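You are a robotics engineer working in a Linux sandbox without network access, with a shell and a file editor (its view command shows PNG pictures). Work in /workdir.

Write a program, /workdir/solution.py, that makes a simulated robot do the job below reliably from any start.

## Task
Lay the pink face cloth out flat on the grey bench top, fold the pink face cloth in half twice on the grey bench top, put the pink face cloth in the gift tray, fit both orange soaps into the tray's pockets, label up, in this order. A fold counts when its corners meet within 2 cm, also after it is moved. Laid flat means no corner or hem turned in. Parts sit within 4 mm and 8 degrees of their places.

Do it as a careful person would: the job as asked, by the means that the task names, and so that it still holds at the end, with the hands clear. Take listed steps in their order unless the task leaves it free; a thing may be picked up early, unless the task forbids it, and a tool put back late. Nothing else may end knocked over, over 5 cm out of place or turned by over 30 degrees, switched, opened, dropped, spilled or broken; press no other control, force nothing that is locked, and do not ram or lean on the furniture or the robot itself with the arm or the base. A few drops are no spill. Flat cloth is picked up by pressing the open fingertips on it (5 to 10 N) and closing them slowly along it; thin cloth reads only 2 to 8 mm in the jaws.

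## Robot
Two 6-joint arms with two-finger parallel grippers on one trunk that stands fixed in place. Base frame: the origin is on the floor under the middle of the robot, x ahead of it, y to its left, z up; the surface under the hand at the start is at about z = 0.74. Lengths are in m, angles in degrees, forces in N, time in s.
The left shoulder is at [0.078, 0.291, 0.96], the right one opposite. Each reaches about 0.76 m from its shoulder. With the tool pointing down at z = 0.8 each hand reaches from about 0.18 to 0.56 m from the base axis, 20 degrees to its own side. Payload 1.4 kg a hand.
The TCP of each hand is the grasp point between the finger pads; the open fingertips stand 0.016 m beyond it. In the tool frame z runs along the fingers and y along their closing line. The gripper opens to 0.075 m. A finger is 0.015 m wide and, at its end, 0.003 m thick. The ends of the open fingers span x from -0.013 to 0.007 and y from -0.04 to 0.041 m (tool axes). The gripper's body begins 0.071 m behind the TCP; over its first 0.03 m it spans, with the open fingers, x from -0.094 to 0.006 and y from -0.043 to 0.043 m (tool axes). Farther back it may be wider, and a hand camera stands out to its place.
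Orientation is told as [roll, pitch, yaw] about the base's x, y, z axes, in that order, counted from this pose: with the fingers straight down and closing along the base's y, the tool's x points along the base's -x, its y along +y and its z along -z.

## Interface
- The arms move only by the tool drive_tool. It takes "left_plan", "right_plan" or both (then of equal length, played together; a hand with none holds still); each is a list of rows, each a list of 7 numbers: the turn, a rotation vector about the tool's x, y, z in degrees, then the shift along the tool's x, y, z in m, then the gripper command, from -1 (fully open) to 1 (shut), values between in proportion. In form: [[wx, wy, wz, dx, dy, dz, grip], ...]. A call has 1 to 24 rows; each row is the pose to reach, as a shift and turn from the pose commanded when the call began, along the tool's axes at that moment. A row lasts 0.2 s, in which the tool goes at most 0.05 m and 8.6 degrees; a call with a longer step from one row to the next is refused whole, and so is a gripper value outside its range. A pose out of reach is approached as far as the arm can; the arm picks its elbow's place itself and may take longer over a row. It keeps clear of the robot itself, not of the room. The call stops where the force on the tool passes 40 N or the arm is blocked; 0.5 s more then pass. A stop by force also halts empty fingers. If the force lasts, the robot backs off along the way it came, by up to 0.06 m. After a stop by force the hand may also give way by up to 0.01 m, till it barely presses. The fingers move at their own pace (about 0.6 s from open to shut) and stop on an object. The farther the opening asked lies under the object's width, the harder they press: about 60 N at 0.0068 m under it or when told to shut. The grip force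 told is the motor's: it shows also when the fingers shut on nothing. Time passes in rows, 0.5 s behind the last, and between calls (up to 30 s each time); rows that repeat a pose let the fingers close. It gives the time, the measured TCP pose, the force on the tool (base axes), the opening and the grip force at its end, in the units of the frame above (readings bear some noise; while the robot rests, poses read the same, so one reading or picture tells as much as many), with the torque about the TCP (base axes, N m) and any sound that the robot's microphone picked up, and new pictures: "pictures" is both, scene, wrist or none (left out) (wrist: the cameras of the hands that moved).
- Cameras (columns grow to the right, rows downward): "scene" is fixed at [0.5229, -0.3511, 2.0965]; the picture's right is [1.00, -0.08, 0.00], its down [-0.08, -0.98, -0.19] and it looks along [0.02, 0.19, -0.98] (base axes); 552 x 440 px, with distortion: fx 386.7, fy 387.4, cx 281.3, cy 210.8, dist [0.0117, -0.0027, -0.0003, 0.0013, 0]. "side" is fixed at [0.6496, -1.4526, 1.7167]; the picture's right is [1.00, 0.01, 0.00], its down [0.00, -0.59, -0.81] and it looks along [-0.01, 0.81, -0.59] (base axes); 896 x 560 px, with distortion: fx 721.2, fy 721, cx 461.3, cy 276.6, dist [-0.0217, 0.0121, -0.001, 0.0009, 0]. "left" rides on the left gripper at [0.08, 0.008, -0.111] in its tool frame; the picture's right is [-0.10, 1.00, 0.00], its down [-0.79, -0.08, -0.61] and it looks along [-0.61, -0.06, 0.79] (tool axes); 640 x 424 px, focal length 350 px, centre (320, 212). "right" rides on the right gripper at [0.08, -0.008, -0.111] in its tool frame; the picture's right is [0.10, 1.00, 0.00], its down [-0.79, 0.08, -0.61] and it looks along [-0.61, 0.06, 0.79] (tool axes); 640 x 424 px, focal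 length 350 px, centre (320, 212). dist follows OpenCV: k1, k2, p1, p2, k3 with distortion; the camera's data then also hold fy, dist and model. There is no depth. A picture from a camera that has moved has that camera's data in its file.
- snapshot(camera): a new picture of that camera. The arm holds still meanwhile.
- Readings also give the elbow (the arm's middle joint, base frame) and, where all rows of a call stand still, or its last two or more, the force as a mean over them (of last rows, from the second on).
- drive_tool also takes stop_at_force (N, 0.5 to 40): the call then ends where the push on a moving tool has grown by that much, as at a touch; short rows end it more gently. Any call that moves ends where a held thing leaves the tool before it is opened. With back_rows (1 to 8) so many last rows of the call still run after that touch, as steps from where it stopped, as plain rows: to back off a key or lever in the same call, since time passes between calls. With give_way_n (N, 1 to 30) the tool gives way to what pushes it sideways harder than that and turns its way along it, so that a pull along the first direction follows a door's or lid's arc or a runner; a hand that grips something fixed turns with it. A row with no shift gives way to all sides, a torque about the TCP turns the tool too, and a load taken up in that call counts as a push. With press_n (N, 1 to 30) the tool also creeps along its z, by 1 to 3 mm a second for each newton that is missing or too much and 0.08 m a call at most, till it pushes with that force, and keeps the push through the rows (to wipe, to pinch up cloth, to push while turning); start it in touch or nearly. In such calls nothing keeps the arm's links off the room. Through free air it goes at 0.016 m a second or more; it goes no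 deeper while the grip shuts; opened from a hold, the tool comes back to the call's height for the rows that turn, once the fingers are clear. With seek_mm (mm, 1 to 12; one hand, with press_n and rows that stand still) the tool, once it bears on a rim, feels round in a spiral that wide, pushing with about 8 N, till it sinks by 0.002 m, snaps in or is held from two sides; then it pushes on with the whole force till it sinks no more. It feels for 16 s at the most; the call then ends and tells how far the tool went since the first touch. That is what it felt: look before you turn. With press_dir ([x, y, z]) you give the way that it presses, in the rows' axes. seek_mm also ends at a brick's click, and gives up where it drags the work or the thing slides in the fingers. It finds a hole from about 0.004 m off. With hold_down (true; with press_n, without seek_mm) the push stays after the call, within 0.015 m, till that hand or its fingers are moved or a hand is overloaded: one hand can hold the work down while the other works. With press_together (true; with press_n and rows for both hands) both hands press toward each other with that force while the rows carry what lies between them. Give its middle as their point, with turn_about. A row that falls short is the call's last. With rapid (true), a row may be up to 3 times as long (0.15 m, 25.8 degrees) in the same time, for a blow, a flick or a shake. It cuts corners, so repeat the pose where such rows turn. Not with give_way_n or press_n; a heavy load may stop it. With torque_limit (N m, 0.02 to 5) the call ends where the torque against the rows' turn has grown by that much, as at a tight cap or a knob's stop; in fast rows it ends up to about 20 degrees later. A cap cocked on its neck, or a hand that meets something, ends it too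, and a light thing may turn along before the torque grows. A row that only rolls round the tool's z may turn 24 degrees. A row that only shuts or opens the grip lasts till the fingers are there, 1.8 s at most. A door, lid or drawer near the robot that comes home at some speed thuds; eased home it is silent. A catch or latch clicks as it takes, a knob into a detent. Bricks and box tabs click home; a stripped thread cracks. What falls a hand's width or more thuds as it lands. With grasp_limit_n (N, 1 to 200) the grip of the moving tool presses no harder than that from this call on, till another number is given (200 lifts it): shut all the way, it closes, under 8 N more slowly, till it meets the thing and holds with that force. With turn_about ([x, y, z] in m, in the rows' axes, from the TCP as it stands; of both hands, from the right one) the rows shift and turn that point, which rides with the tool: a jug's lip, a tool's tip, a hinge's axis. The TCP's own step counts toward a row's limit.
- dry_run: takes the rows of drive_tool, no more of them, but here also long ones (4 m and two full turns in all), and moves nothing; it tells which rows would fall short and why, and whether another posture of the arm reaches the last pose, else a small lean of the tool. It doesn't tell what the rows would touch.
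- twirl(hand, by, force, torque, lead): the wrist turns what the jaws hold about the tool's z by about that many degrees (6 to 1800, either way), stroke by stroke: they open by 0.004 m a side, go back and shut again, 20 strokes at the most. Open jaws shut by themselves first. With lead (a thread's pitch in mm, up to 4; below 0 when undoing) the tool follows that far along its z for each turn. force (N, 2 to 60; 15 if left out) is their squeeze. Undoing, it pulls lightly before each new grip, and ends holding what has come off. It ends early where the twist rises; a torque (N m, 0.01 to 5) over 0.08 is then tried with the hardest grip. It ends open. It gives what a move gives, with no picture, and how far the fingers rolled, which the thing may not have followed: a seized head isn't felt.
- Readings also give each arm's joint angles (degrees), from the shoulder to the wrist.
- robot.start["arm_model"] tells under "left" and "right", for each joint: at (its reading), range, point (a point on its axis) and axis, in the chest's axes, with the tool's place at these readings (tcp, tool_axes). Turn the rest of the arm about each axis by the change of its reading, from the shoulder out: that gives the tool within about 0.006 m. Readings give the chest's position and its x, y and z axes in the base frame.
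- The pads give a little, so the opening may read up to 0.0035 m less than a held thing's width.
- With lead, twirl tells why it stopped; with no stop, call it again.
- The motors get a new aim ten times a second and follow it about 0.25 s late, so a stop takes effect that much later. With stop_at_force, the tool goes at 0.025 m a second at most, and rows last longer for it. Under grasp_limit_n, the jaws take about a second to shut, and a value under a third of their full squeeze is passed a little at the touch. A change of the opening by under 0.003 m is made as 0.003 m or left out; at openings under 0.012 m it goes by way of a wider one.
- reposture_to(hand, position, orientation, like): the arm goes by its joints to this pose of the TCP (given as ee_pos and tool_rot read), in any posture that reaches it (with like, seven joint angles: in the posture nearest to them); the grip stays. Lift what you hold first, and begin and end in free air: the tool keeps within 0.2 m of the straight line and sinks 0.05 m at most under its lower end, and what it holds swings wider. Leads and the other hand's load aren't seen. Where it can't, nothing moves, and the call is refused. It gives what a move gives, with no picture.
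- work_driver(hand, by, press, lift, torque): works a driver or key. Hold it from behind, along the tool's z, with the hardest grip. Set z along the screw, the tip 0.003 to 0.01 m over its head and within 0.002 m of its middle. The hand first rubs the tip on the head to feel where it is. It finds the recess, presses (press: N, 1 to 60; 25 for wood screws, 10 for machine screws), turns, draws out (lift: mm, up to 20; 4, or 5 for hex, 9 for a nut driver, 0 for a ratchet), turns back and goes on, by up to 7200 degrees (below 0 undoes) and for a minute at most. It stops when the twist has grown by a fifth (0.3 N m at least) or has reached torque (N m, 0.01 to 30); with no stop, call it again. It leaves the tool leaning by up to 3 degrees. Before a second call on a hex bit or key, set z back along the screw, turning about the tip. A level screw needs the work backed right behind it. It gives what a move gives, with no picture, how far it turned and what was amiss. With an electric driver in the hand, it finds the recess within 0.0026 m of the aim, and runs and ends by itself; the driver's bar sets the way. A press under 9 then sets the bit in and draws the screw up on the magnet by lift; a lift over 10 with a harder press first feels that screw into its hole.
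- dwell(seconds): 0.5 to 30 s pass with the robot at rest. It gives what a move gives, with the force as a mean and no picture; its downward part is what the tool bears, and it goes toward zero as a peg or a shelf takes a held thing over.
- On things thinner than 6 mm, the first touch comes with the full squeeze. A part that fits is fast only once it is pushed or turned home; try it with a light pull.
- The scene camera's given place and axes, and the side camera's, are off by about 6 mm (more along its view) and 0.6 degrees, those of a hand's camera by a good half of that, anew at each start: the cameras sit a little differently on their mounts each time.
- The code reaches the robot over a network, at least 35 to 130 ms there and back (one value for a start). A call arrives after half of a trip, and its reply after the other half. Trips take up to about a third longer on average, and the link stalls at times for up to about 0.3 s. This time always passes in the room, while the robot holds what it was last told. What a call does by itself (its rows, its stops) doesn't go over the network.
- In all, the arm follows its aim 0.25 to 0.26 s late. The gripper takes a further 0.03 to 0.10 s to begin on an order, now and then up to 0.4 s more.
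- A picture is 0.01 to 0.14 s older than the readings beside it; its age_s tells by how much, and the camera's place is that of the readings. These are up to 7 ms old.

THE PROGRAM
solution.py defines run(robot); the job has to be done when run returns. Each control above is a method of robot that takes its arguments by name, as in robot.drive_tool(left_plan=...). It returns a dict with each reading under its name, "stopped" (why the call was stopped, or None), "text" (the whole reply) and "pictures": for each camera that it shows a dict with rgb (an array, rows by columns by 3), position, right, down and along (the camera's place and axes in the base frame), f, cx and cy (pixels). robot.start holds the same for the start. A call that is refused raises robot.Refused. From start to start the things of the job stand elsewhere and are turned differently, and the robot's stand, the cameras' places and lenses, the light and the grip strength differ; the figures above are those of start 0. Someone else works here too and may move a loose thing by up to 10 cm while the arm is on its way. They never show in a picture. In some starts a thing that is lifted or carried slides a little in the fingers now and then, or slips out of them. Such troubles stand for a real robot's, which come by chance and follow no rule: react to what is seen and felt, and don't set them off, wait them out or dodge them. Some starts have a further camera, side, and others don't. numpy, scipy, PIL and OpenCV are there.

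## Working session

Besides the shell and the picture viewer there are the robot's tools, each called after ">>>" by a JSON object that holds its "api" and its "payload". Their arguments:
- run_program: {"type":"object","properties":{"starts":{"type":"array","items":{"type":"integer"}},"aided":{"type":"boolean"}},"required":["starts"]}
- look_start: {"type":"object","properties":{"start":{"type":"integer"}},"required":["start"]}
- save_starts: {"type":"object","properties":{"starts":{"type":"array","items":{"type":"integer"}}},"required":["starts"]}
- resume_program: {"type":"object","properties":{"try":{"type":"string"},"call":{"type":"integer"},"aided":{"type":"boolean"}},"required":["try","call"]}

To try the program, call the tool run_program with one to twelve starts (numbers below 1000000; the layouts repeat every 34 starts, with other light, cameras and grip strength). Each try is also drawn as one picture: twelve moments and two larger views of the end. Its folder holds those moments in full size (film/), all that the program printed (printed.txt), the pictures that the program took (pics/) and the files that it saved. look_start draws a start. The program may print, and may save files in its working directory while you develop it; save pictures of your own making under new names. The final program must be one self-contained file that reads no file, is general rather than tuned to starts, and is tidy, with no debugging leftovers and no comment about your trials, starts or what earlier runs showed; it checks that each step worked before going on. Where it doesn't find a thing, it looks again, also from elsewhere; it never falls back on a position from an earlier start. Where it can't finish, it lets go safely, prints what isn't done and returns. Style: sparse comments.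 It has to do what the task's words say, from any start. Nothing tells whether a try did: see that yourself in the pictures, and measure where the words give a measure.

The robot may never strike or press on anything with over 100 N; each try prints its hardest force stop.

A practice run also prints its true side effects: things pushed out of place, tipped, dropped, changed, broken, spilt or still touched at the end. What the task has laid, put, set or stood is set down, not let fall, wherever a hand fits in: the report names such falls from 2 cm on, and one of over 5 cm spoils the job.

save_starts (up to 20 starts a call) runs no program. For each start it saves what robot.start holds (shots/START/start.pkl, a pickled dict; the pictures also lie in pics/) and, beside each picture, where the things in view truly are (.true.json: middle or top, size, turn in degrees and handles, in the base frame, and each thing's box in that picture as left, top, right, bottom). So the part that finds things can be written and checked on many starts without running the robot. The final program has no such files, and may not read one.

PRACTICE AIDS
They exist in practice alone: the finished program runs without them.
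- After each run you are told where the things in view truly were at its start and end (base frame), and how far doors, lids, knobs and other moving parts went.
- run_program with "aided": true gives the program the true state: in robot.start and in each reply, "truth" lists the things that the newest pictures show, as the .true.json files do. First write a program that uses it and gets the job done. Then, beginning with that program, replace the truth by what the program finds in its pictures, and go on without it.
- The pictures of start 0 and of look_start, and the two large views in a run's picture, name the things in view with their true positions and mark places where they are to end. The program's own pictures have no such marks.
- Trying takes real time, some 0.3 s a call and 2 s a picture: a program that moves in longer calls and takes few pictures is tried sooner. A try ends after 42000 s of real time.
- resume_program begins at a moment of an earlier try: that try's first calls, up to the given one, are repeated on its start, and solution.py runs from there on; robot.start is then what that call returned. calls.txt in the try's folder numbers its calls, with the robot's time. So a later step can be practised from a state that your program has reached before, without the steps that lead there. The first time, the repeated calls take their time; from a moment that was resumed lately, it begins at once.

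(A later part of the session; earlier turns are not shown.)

View /workdir/v/m0.png

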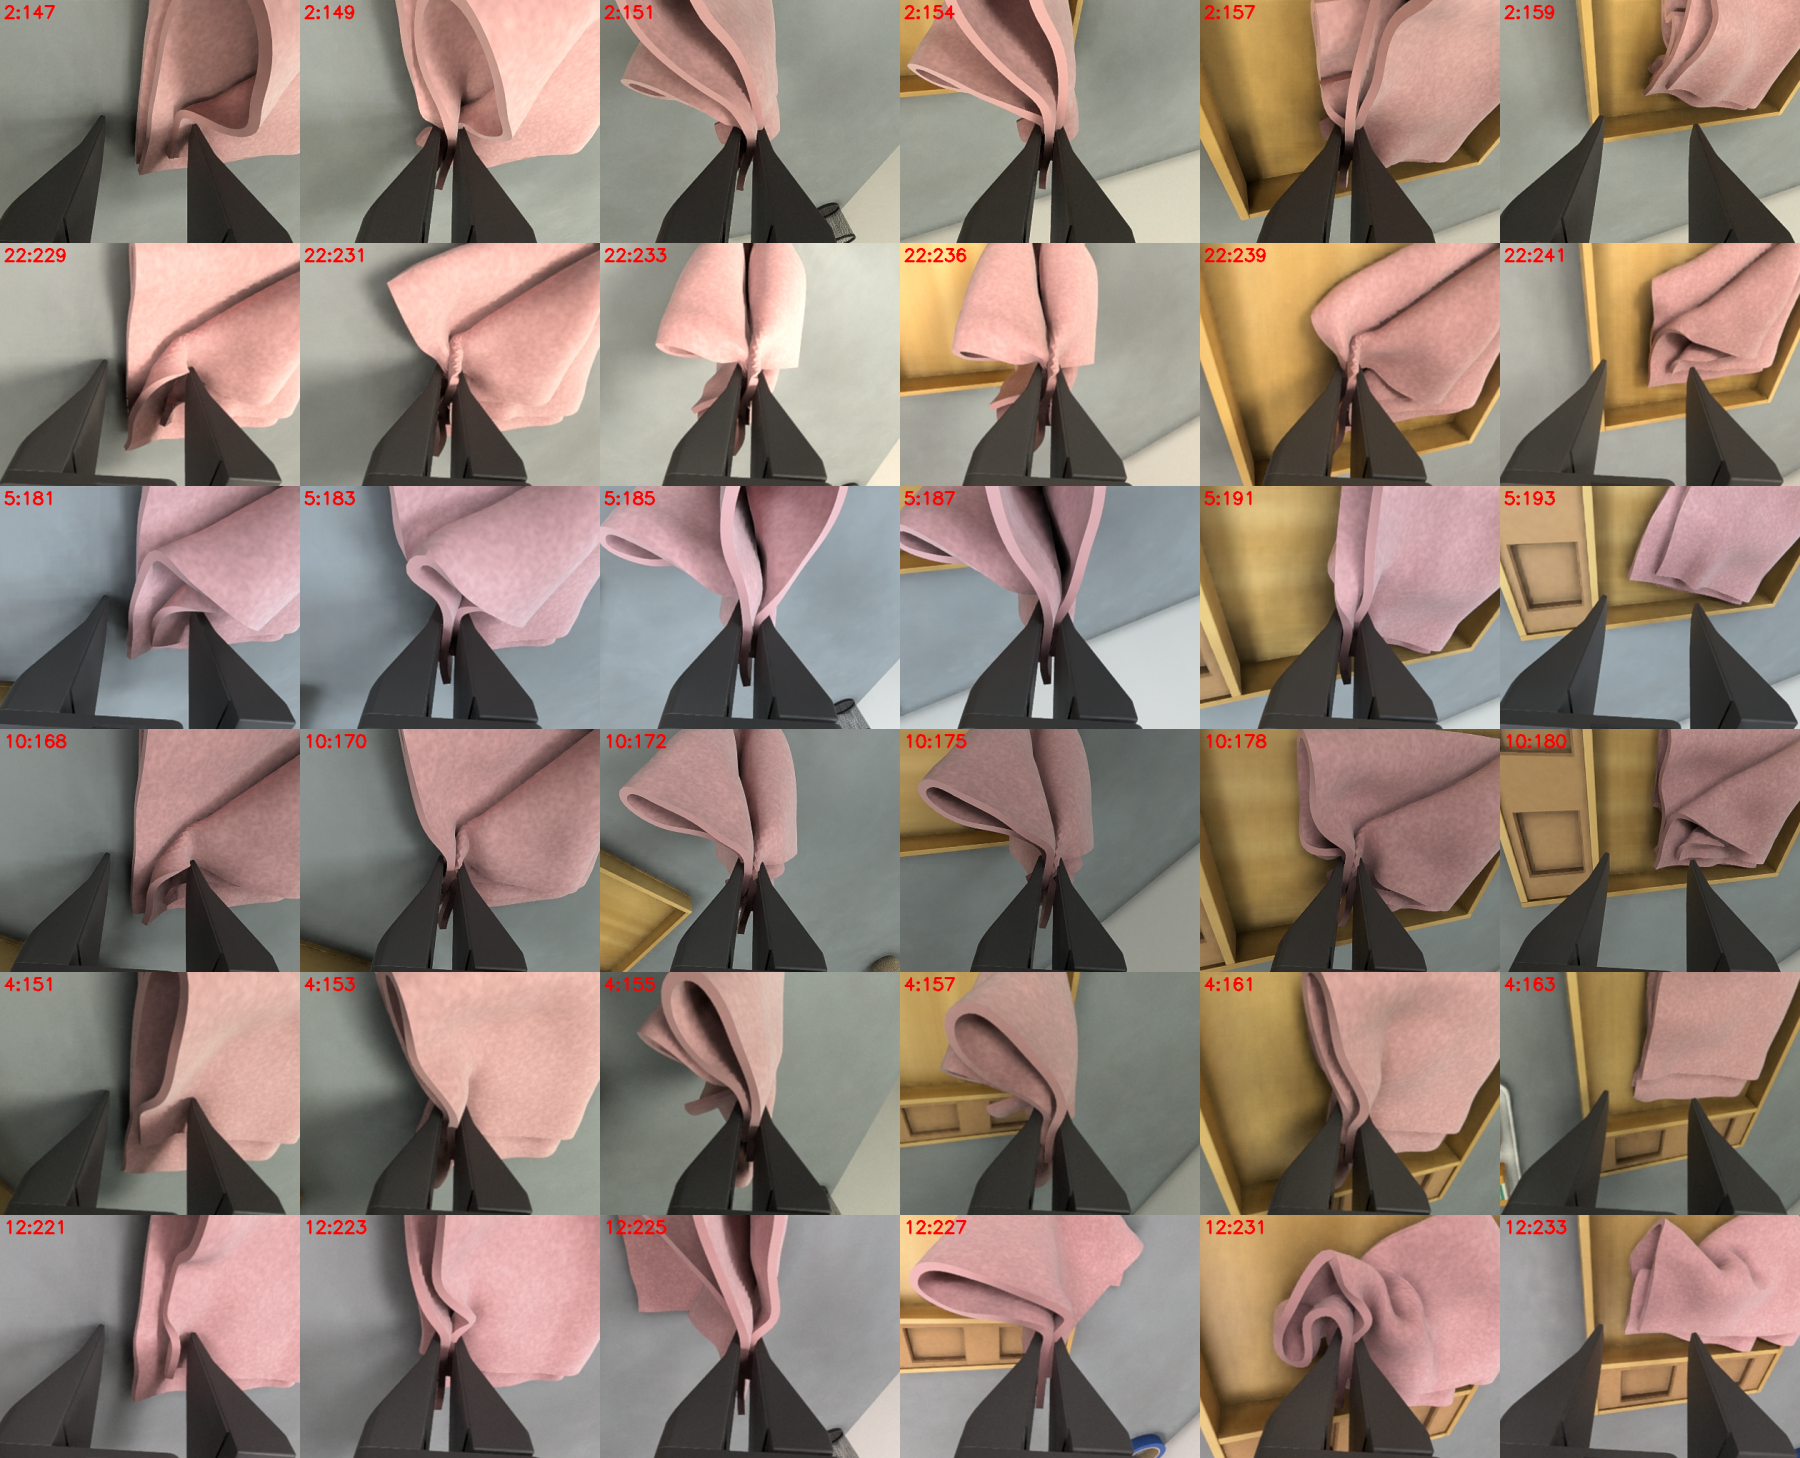

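```bash
cd /workdir; wc -l src/*.py; cat mk.sh; cat src/a_base.py src/c_rig.py
```

```text
  199 src/a_base.py
  242 src/b_vision.py
  256 src/c_rig.py
  197 src/d_things.py
  478 src/e_cloth.py
  200 src/f_soap.py
   21 src/x10.py
    6 src/x11.py
   38 src/x12.py
   30 src/x13.py
   19 src/x14.py
   23 src/x15.py
   21 src/x9.py
   65 src/z_dev.py
 1795 total
#!/bin/sh
cd /workdir; cat src/a_base.py src/b_vision.py src/c_rig.py $(ls src/d_*.py 2>/dev/null) src/e_cloth.py $(ls src/f_*.py 2>/dev/null) src/z_dev.py keys.py "$@" > solution.py
"""Spread a face cloth, fold it twice, lay it in the gift tray and seat two soaps."""
import itertools
import math
import re

import cv2
import numpy as np
from scipy.optimize import least_squares
from scipy.spatial.transform import Rotation as Rot

BENCH = 0.74
TIP = 0.016
SPAN = 0.075
CLOTH = 0.265
SIGN = {'left': 1.0, 'right': -1.0}
HANDS = tuple(SIGN)
UP = np.array([0.0, 0.0, 1.0])
DOWN = np.diag([-1.0, 1.0, -1.0])


class Failed(Exception):
    """A step that did not work."""


# ---------------------------------------------------------------- geometry

def norm(v):
    return float(np.linalg.norm(v))


def unit(v):
    return np.asarray(v, float) / max(norm(v), 1e-9)


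def bearing(v):
    return math.degrees(math.atan2(v[1], v[0]))


def heading(a):
    return np.array([math.cos(math.radians(a)), math.sin(math.radians(a))])


def left_of(v):
    return np.array([-v[1], v[0]])


def wrap(a, period=360):
    return (a + period / 2) % period - period / 2


def rx(a):
    c, s = math.cos(a), math.sin(a)
    return np.array([[1, 0, 0], [0, c, -s], [0, s, c]])


def ry(a):
    c, s = math.cos(a), math.sin(a)
    return np.array([[c, 0, s], [0, 1, 0], [-s, 0, c]])


def rz(a):
    c, s = math.cos(a), math.sin(a)
    return np.array([[c, -s, 0], [s, c, 0], [0, 0, 1]])


def turn_of(vector):
    return cv2.Rodrigues(np.asarray(vector, float))[0]


def turn_between(a, b):
    return Rot.from_matrix(a.T @ b).as_rotvec()


def tool(yaw, pitch=0.0, roll=0.0):
    """Fingers down and closing across `yaw`; pitch points them along it, roll to its left."""
    return rz(math.radians(yaw)) @ rx(math.radians(roll)) @ ry(-math.radians(pitch)) @ DOWN


def over(xy, height, R):
    """TCP position that has the fingertips `height` above the bench at xy."""
    return np.array([xy[0], xy[1], BENCH + height]) - TIP * R[:, 2]


def tips(p, R):
    return p + TIP * R[:, 2]


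# ---------------------------------------------------------------- arm model

UPPER, FORE, WRIST, BEND = 0.264, 0.2522, 0.0737, math.radians(13.76)
HAND = np.array([0.044, 0.0, 0.1666])
LIMITS = np.radians([[-144, 169], [-84, 114], [38, 171], [-82, 82], [7, 173], [-112, 112]])
STIFFNESS = np.array([80.0, 80.0, 80.0, 10.0, 10.0, 10.0])
FRICTION = np.radians([0.3, 1.2, 0.9, 0.65, 0.4, 0.55])
# Spheres round the gripper, the wrist and the camera: tool x, y, z and radius.
BULK = np.array([[0, 0.03, 0, 0.012], [0, -0.03, 0, 0.012], [-0.02, 0.04, -0.09, 0.022],
                 [-0.02, -0.04, -0.09, 0.022], [-0.06, 0, -0.095, 0.045],
                 [-0.044, 0, -0.1666, 0.069], [0.09, 0, -0.111, 0.02]])
PLATFORM = np.array([0.175, 0.41, 0.865])


def base_of(hand):
    return np.array([0.06, 0.3 * SIGN[hand], 0.96])


def forward(hand, q):
    """TCP position, orientation and position Jacobian at joint angles q."""
    s = SIGN[hand]
    A = rz(-s * q[0])

    def link(a):
        return A[:, 0] * math.sin(a) + UP * math.cos(a)

    shoulder = base_of(hand) + 0.02 * A[:, 0]
    elbow = shoulder + UPPER * link(q[1])
    knuckle = elbow + FORE * link(q[1] + q[2] - BEND)
    pitch = q[1] + q[2] + q[3]
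    wrist = knuckle + WRIST * link(pitch)
    B = A @ ry(pitch - math.pi)
    C = B @ rx(s * (q[4] - math.pi / 2))
    R = C @ rz(s * q[5]) @ DOWN
    p = wrist + R @ HAND
    axes = np.array([-s * UP, A[:, 1], A[:, 1], A[:, 1], s * B[:, 0], s * C[:, 2]])
    points = np.array([base_of(hand), shoulder, elbow, knuckle, wrist, wrist])
    return p, R, np.cross(axes, p - points).T


def inverse(hand, p, R):
    s = SIGN[hand]
    w = p - R @ HAND - base_of(hand)
    azimuth = math.atan2(w[1], w[0])
    M = rz(-azimuth) @ R @ DOWN
    pitch = math.atan2(M[0, 2], M[2, 2]) + math.pi
    x = math.hypot(w[0], w[1]) - 0.02 - WRIST * math.sin(pitch)
    z = w[2] - WRIST * math.cos(pitch)
    k = (x * x + z * z - UPPER ** 2 - FORE ** 2) / (2 * UPPER * FORE)
    if abs(k) > 1:
        return None
    bend = math.acos(k)
    lift = math.atan2(x, z) - math.atan2(FORE * math.sin(bend), UPPER + FORE * k)
    side = math.asin(-max(-1.0, min(1.0, M[1, 2])))
    return np.array([-s * azimuth, lift, bend + BEND, pitch - lift - bend - BEND,
                     s * side + math.pi / 2, s * math.atan2(M[1, 0], M[1, 1])])


def reaches(hand, p, R):
    q = inverse(hand, p, R)
    if q is None or (q < LIMITS[:, 0]).any() or (q > LIMITS[:, 1]).any():
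        return False
    centres = p + BULK[:, :3] @ R.T
    beyond = np.maximum(np.c_[centres[:, 0], abs(centres[:, 1]), centres[:, 2]] - PLATFORM, 0)
    post = np.linalg.norm(centres[:, :2] - base_of(hand)[:2], axis=1) - 0.06
    return bool((np.minimum(np.linalg.norm(beyond, axis=1), post) > BULK[:, 3]).all())


def gap_between(a, b):
    """Free room between two grippers at poses a and b."""
    ca, cb = a[0] + BULK[:, :3] @ a[1].T, b[0] + BULK[:, :3] @ b[1].T
    return float((np.linalg.norm(ca[:, None] - cb, axis=2) - BULK[:, 3, None] - BULK[:, 3]).min())


def leaning(hand, xy, height, R):
    """The pose nearest to R with the fingertips at a place, leaning as far as the reach needs."""
    out = unit(np.asarray(xy) - base_of(hand)[:2])
    axis = np.array([out[1], -out[0], 0])
    for twist in (0, 10, -10, 20, -20, 35, -35):
        for tilt in [*range(0, 76, 2), *range(-2, -30, -2)]:
            Q = turn_of(axis * math.radians(tilt)) @ rz(math.radians(twist)) @ R
            if reaches(hand, over(xy, height, Q), Q):
                return over(xy, height, Q), Q
    raise Failed(f'the {hand} hand cannot reach [{xy[0]:.2f}, {xy[1]:.2f}]')


def grasps(hand, xy, wanted, slack=0):
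    """Ways to set the fingertips down at xy, near one of the (yaw, roll) wanted: (cost, orientation)."""
    found = []
    margin = 0.012 * unit(np.asarray(xy) - base_of(hand)[:2])
    for rank, (yaw, roll) in enumerate(wanted):
        for off in range(-slack, slack + 1, 10 if slack > 20 else 5):
            for pitch in range(-32, 37, 4):
                R = tool(yaw + off, pitch, roll)
                if all(reaches(hand, over(xy + k * margin, z, R), R) for k, z in ((-0.5, -0.02), (1, 0), (1, 0.04))):
                    found.append((abs(off) + 0.7 * abs(pitch) + 12 * rank, R))
    return sorted(found, key=lambda f: f[0])


def across(direction):
    """Both ways of closing the fingers across a direction."""
    return [(bearing(direction), 0), (bearing(direction) + 180, 0)]


def along(inward, lean):
    """Both ways of closing the fingers along a direction, pointing into it by `lean`."""
    return [(bearing(inward) - 90, lean), (bearing(inward) + 90, -lean)]


def yaw_of(R):
    return bearing(R[:, 1]) - 90

# ---------------------------------------------------------------- motion

class Arm:
    """What one arm was told, what it is meant to do, and how it lags."""

    def __init__(self, pose, width):
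        self.sent = self.goal = pose
        self.width = width
        self.adrift = False
        self.side = np.zeros(6)
        self.lead = np.array([-FRICTION, FRICTION])
        self.mounts = []
        self.grey = None


class Rig:
    """Moves the hands through absolute poses, leading each joint by its friction."""

    def __init__(self, robot):
        self.robot = robot
        self.reply = robot.start
        self.scene = None, None
        self.has_side = 'side' in self.reply.get('pictures', {})
        self.arms = {h: Arm(self.pose(h), 0.0 if self.squeeze(h) > 3 else self.width(h)) for h in HANDS}
        for hand in HANDS:
            if hand in self.reply.get('pictures', {}):
                self.hand_view(hand)

    def pose(self, hand):
        R = Rot.from_euler('xyz', self.reply[hand + '_tool_rot'], degrees=True).as_matrix() @ DOWN
        return np.array(self.reply[hand + '_ee_pos'], float), R

    def width(self, hand):
        return self.reply[hand + '_width']

    def squeeze(self, hand):
        return self.reply[hand + '_finger_force']

    def aims(self, hand, poses, push):
        arm = self.arms[hand]
        before, aims = inverse(hand, *arm.goal), []
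        for p, R, width in poses:
            q = inverse(hand, p, R)
            if q is not None and before is not None:
                arm.side = np.clip(arm.side + (q - before) / math.radians(0.25), -1, 1)
                lead = arm.lead.mean(0) + arm.side * (arm.lead[1] - arm.lead[0]) / 2
                if push:
                    lead = lead - push * forward(hand, q)[2][2] / STIFFNESS
                p, R, _ = forward(hand, q + lead)
            aims.append((p, R, width))
            before = q
        return aims

    @staticmethod
    def subdivide(starts, paths, step, degrees):
        rows, now = {h: [] for h in paths}, dict(starts)
        for stops in zip(*paths.values()):
            legs, count = {}, 1
            for hand, stop in zip(paths, stops):
                p0, R0, w0 = now[hand]
                now[hand] = p, R, w = [old if new is None else new for old, new in zip(now[hand], stop)]
                legs[hand] = p0, R0, w0, p - p0, turn_between(R0, R), w - w0
                count = max(count, math.ceil(norm(p - p0) / step - 1e-6),
                            math.ceil(math.degrees(norm(legs[hand][4])) / degrees - 1e-6))
            for hand, (p0, R0, w0, dp, dr, dw) in legs.items():
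                rows[hand] += [(p0 + f * dp, R0 @ turn_of(f * dr), w0 + f * dw)
                               for f in np.arange(1, count + 1) / count]
        return rows

    def plans(self, rows):
        plans = {}
        for hand, poses in rows.items():
            (p0, R0), before = self.arms[hand].sent, np.zeros(3)
            plan = plans[hand + '_plan'] = []
            for p, R, width in poses:
                turn = np.degrees(turn_between(R0, R))
                before = min((turn, turn - 360 * unit(turn)), key=lambda t: norm(t - before))
                plan.append(np.r_[before, R0.T @ (p - p0), np.clip(round(1 - 2 * width / SPAN, 4), -1, 1)].tolist())
        return plans

    def feasible(self, rows):
        sparse = {h: r[::-math.ceil(len(r) / 24)][::-1] for h, r in rows.items()}
        text = self.robot.dry_run(**self.plans(sparse))['text']
        if 'fall short' in text: log('  | DRY', text[:200])  #DEV
        return 'fall short' not in text

    def move(self, paths, step=0.03, push=0.0, hold=0, check=False, pictures=None, **options):
        """Play paths of (position, orientation, opening), None keeping a value; True if not cut short."""
        arms = {h: self.arms[h] for h in paths}
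        sides = {h: a.side for h, a in arms.items()}
        pace = 3 if options.get('rapid') else 1
        poses = self.subdivide({h: (*a.goal, a.width) for h, a in arms.items()}, paths, step, 7.5 * pace)
        aims = {h: self.aims(h, poses[h], push) for h in arms}
        rows = self.subdivide({h: (*a.sent, a.width) for h, a in arms.items()}, aims, 0.049 * pace, 8.4 * pace)
        if check and not self.feasible(rows):
            for hand, arm in arms.items():
                arm.side = sides[hand]
            return False
        rows = {h: r + r[-1:] * hold for h, r in rows.items()}
        left = len(next(iter(rows.values())))
        while left:
            done = min(left, 24)
            extra = {'pictures': pictures} if pictures and done == left else {}
            self.reply = self.robot.drive_tool(**self.plans({h: r[:done] for h, r in rows.items()}),
                                               **options, **extra)
            dev_reply(self.reply)  #DEV
            short = re.findall(r'out of reach.*?row (\d+).*?short by ([\d.]+) m', self.reply['text'])
            if short:
                done = min(int(row) for row, _ in short)
            for hand, arm in arms.items():
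                *arm.sent, arm.width = rows[hand][done - 1]
                arm.adrift |= bool(short)
            if self.reply['stopped'] or any(float(by) > 0.003 for _, by in short):
                for hand, arm in arms.items():
                    arm.goal, arm.side = self.pose(hand), np.zeros(6)
                    if self.reply['stopped']:
                        arm.sent = arm.goal
                return False
            rows, left = {h: r[done:] for h, r in rows.items()}, left - done
        for hand, arm in arms.items():
            arm.goal = poses[hand][-1][:2]
        return True

    def stay(self, hands, rows=1, **options):
        return self.move({h: [(None, None, None)] * rows for h in hands}, **options)

    def grip(self, hands, width, **options):
        return self.move({h: [(None, None, width)] for h in hands}, **options)

    def travel(self, goals, width=None, then=None, **options):
        """Go to poses through free air along the joints' own arcs, and on through `then`."""
        paths = {}
        for hand, goal in goals.items():
            q0, q1 = inverse(hand, *self.arms[hand].goal), inverse(hand, *goal)
            paths[hand] = [(*goal, width)] if q0 is None else (q0, q1)
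        count = 1
        for hand, ends in paths.items():
            if len(ends) == 2:
                (p0, R0), (p1, R1) = self.arms[hand].goal, goals[hand]
                count = max(count, math.ceil(norm(p1 - p0) / 0.037),
                            math.ceil(math.degrees(norm(turn_between(R0, R1))) / 7))
        for hand, ends in paths.items():
            if len(ends) == 2:
                floor = min(self.arms[hand].goal[0][2], goals[hand][0][2])
                steps = [forward(hand, ends[0] + (ends[1] - ends[0]) * k / count)[:2] for k in range(1, count + 1)]
                paths[hand] = [(np.r_[p[:2], max(p[2], floor)], R, width) for p, R in steps]
            else:
                paths[hand] = ends * count
            paths[hand] += then[hand] if then else []
        return self.move(paths, step=0.044, check=True, **options)

    def settle(self, hands, within=0.002, tries=3, **options):
        """Work off what the joints' friction has left of the error."""
        for _ in range(tries):
            astray = []
            for hand in hands:
                arm, now = self.arms[hand], self.pose(hand)
                if norm(now[0] - arm.goal[0]) < within and norm(turn_between(now[1], arm.goal[1])) < 0.02:
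                    continue
                wanted, reached = inverse(hand, *arm.goal), inverse(hand, *now)
                if wanted is None or reached is None:
                    continue
                astray.append(hand)
                for j, error in enumerate(wanted - reached):
                    if abs(error) > math.radians(0.07):
                        if abs(arm.side[j]) > 0.9:
                            arm.lead[int(arm.side[j] > 0), j] += 0.9 * error
                        arm.side[j] = math.copysign(1, error)
                arm.lead = np.clip(arm.lead, np.array([-FRICTION, FRICTION]) - 0.025,
                                   np.array([-FRICTION, FRICTION]) + 0.025)
            if not astray:
                break
            self.stay(hands, 2, **options)

    def rise(self, hands, height, width=None):
        """Straight up until the fingertips are that high."""
        paths = {}
        for hand in hands:
            p, R = self.arms[hand].goal
            end = tips(p, R)
            if end[2] < BENCH + height - 0.002:
                paths[hand] = [(*leaning(hand, end[:2], height, R), width)]
        return self.move(paths) if paths else True

    def park(self, hands=HANDS):
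        """Out of the way at the sides, with open fingers."""
        goals = {}
        for hand in hands:
            R = tool(55 * SIGN[hand])
            goal = over((0.21, 0.53 * SIGN[hand]), 0.17, R), R
            if norm(self.arms[hand].goal[0] - goal[0]) > 0.01:
                goals[hand] = goal
        self.rise(goals, 0.1)
        if goals and not self.travel(goals, SPAN):
            for hand in goals:
                self.arms[hand].adrift = True
        for hand, (p, R) in goals.items():
            arm = self.arms[hand]
            if arm.adrift:
                rpy = Rot.from_matrix(R @ DOWN).as_euler('xyz', degrees=True)
                try:
                    self.reply = self.robot.reposture_to(hand=hand, position=p.tolist(), orientation=rpy.tolist())
                except self.robot.Refused:
                    continue
                dev_show(self, hand, 'reposture')  #DEV
                arm.sent = arm.goal = self.pose(hand) if self.reply['stopped'] else (p, R)
                arm.side, arm.adrift = np.zeros(6), False

    def hand_view(self, hand):
        """The hand camera's picture in the last reply, placed by the fingertips that it shows."""
        if hand not in self.reply.get('pictures', {}):
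            self.stay([hand], pictures='wrist')
        arm, view = self.arms[hand], View(self.reply['pictures'][hand])
        p, R = self.pose(hand)
        if self.width(hand) > 0.035 and self.squeeze(hand) < 2:
            error = view.mount_error(p, R, self.width(hand))
            if error is not None:
                arm.mounts.append(error)
        if arm.mounts:
            view.at = view.at + R @ np.median(arm.mounts, 0)
        view.hide_gripper(p, R, self.width(hand))
        view.balance()
        return view

    def fixed_view(self, camera='scene'):
        reply = self.robot.snapshot(camera=camera)
        dev_reply(reply)  #DEV
        view = View(reply['pictures'][camera])
        ahead = [[0.3, -0.3, BENCH], [0.75, -0.3, BENCH], [0.75, 0.35, BENCH], [0.3, 0.35, BENCH]]
        region = cv2.fillConvexPoly(np.zeros_like(view.seen), view.pixels(ahead).astype(np.int32), 1)
        view.balance(region > 0)
        return view

    def outlooks(self):
        """Views of the bench: the scene camera's first, then those from elsewhere."""
        self.park()
        if self.scene[0] is not self.reply:
            self.scene = self.reply, self.fixed_view()
        yield self.scene[1]
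        yield self.fixed_view()
        if self.has_side:
            yield self.fixed_view('side')
        for y in (0.25, 0.0):
            for hand in HANDS:
                R = tool(0, 55)
                if self.travel({hand: leaning(hand, (0.4, y * SIGN[hand]), 0.4, R)}, hold=1, pictures='wrist'):
                    view = self.hand_view(hand)
                    self.park()
                    yield view

    def search(self, finder, what):
        for view in self.outlooks():
            found = finder(view)
            if found:
                return found
        raise Failed(f'{what} is not to be seen')
```

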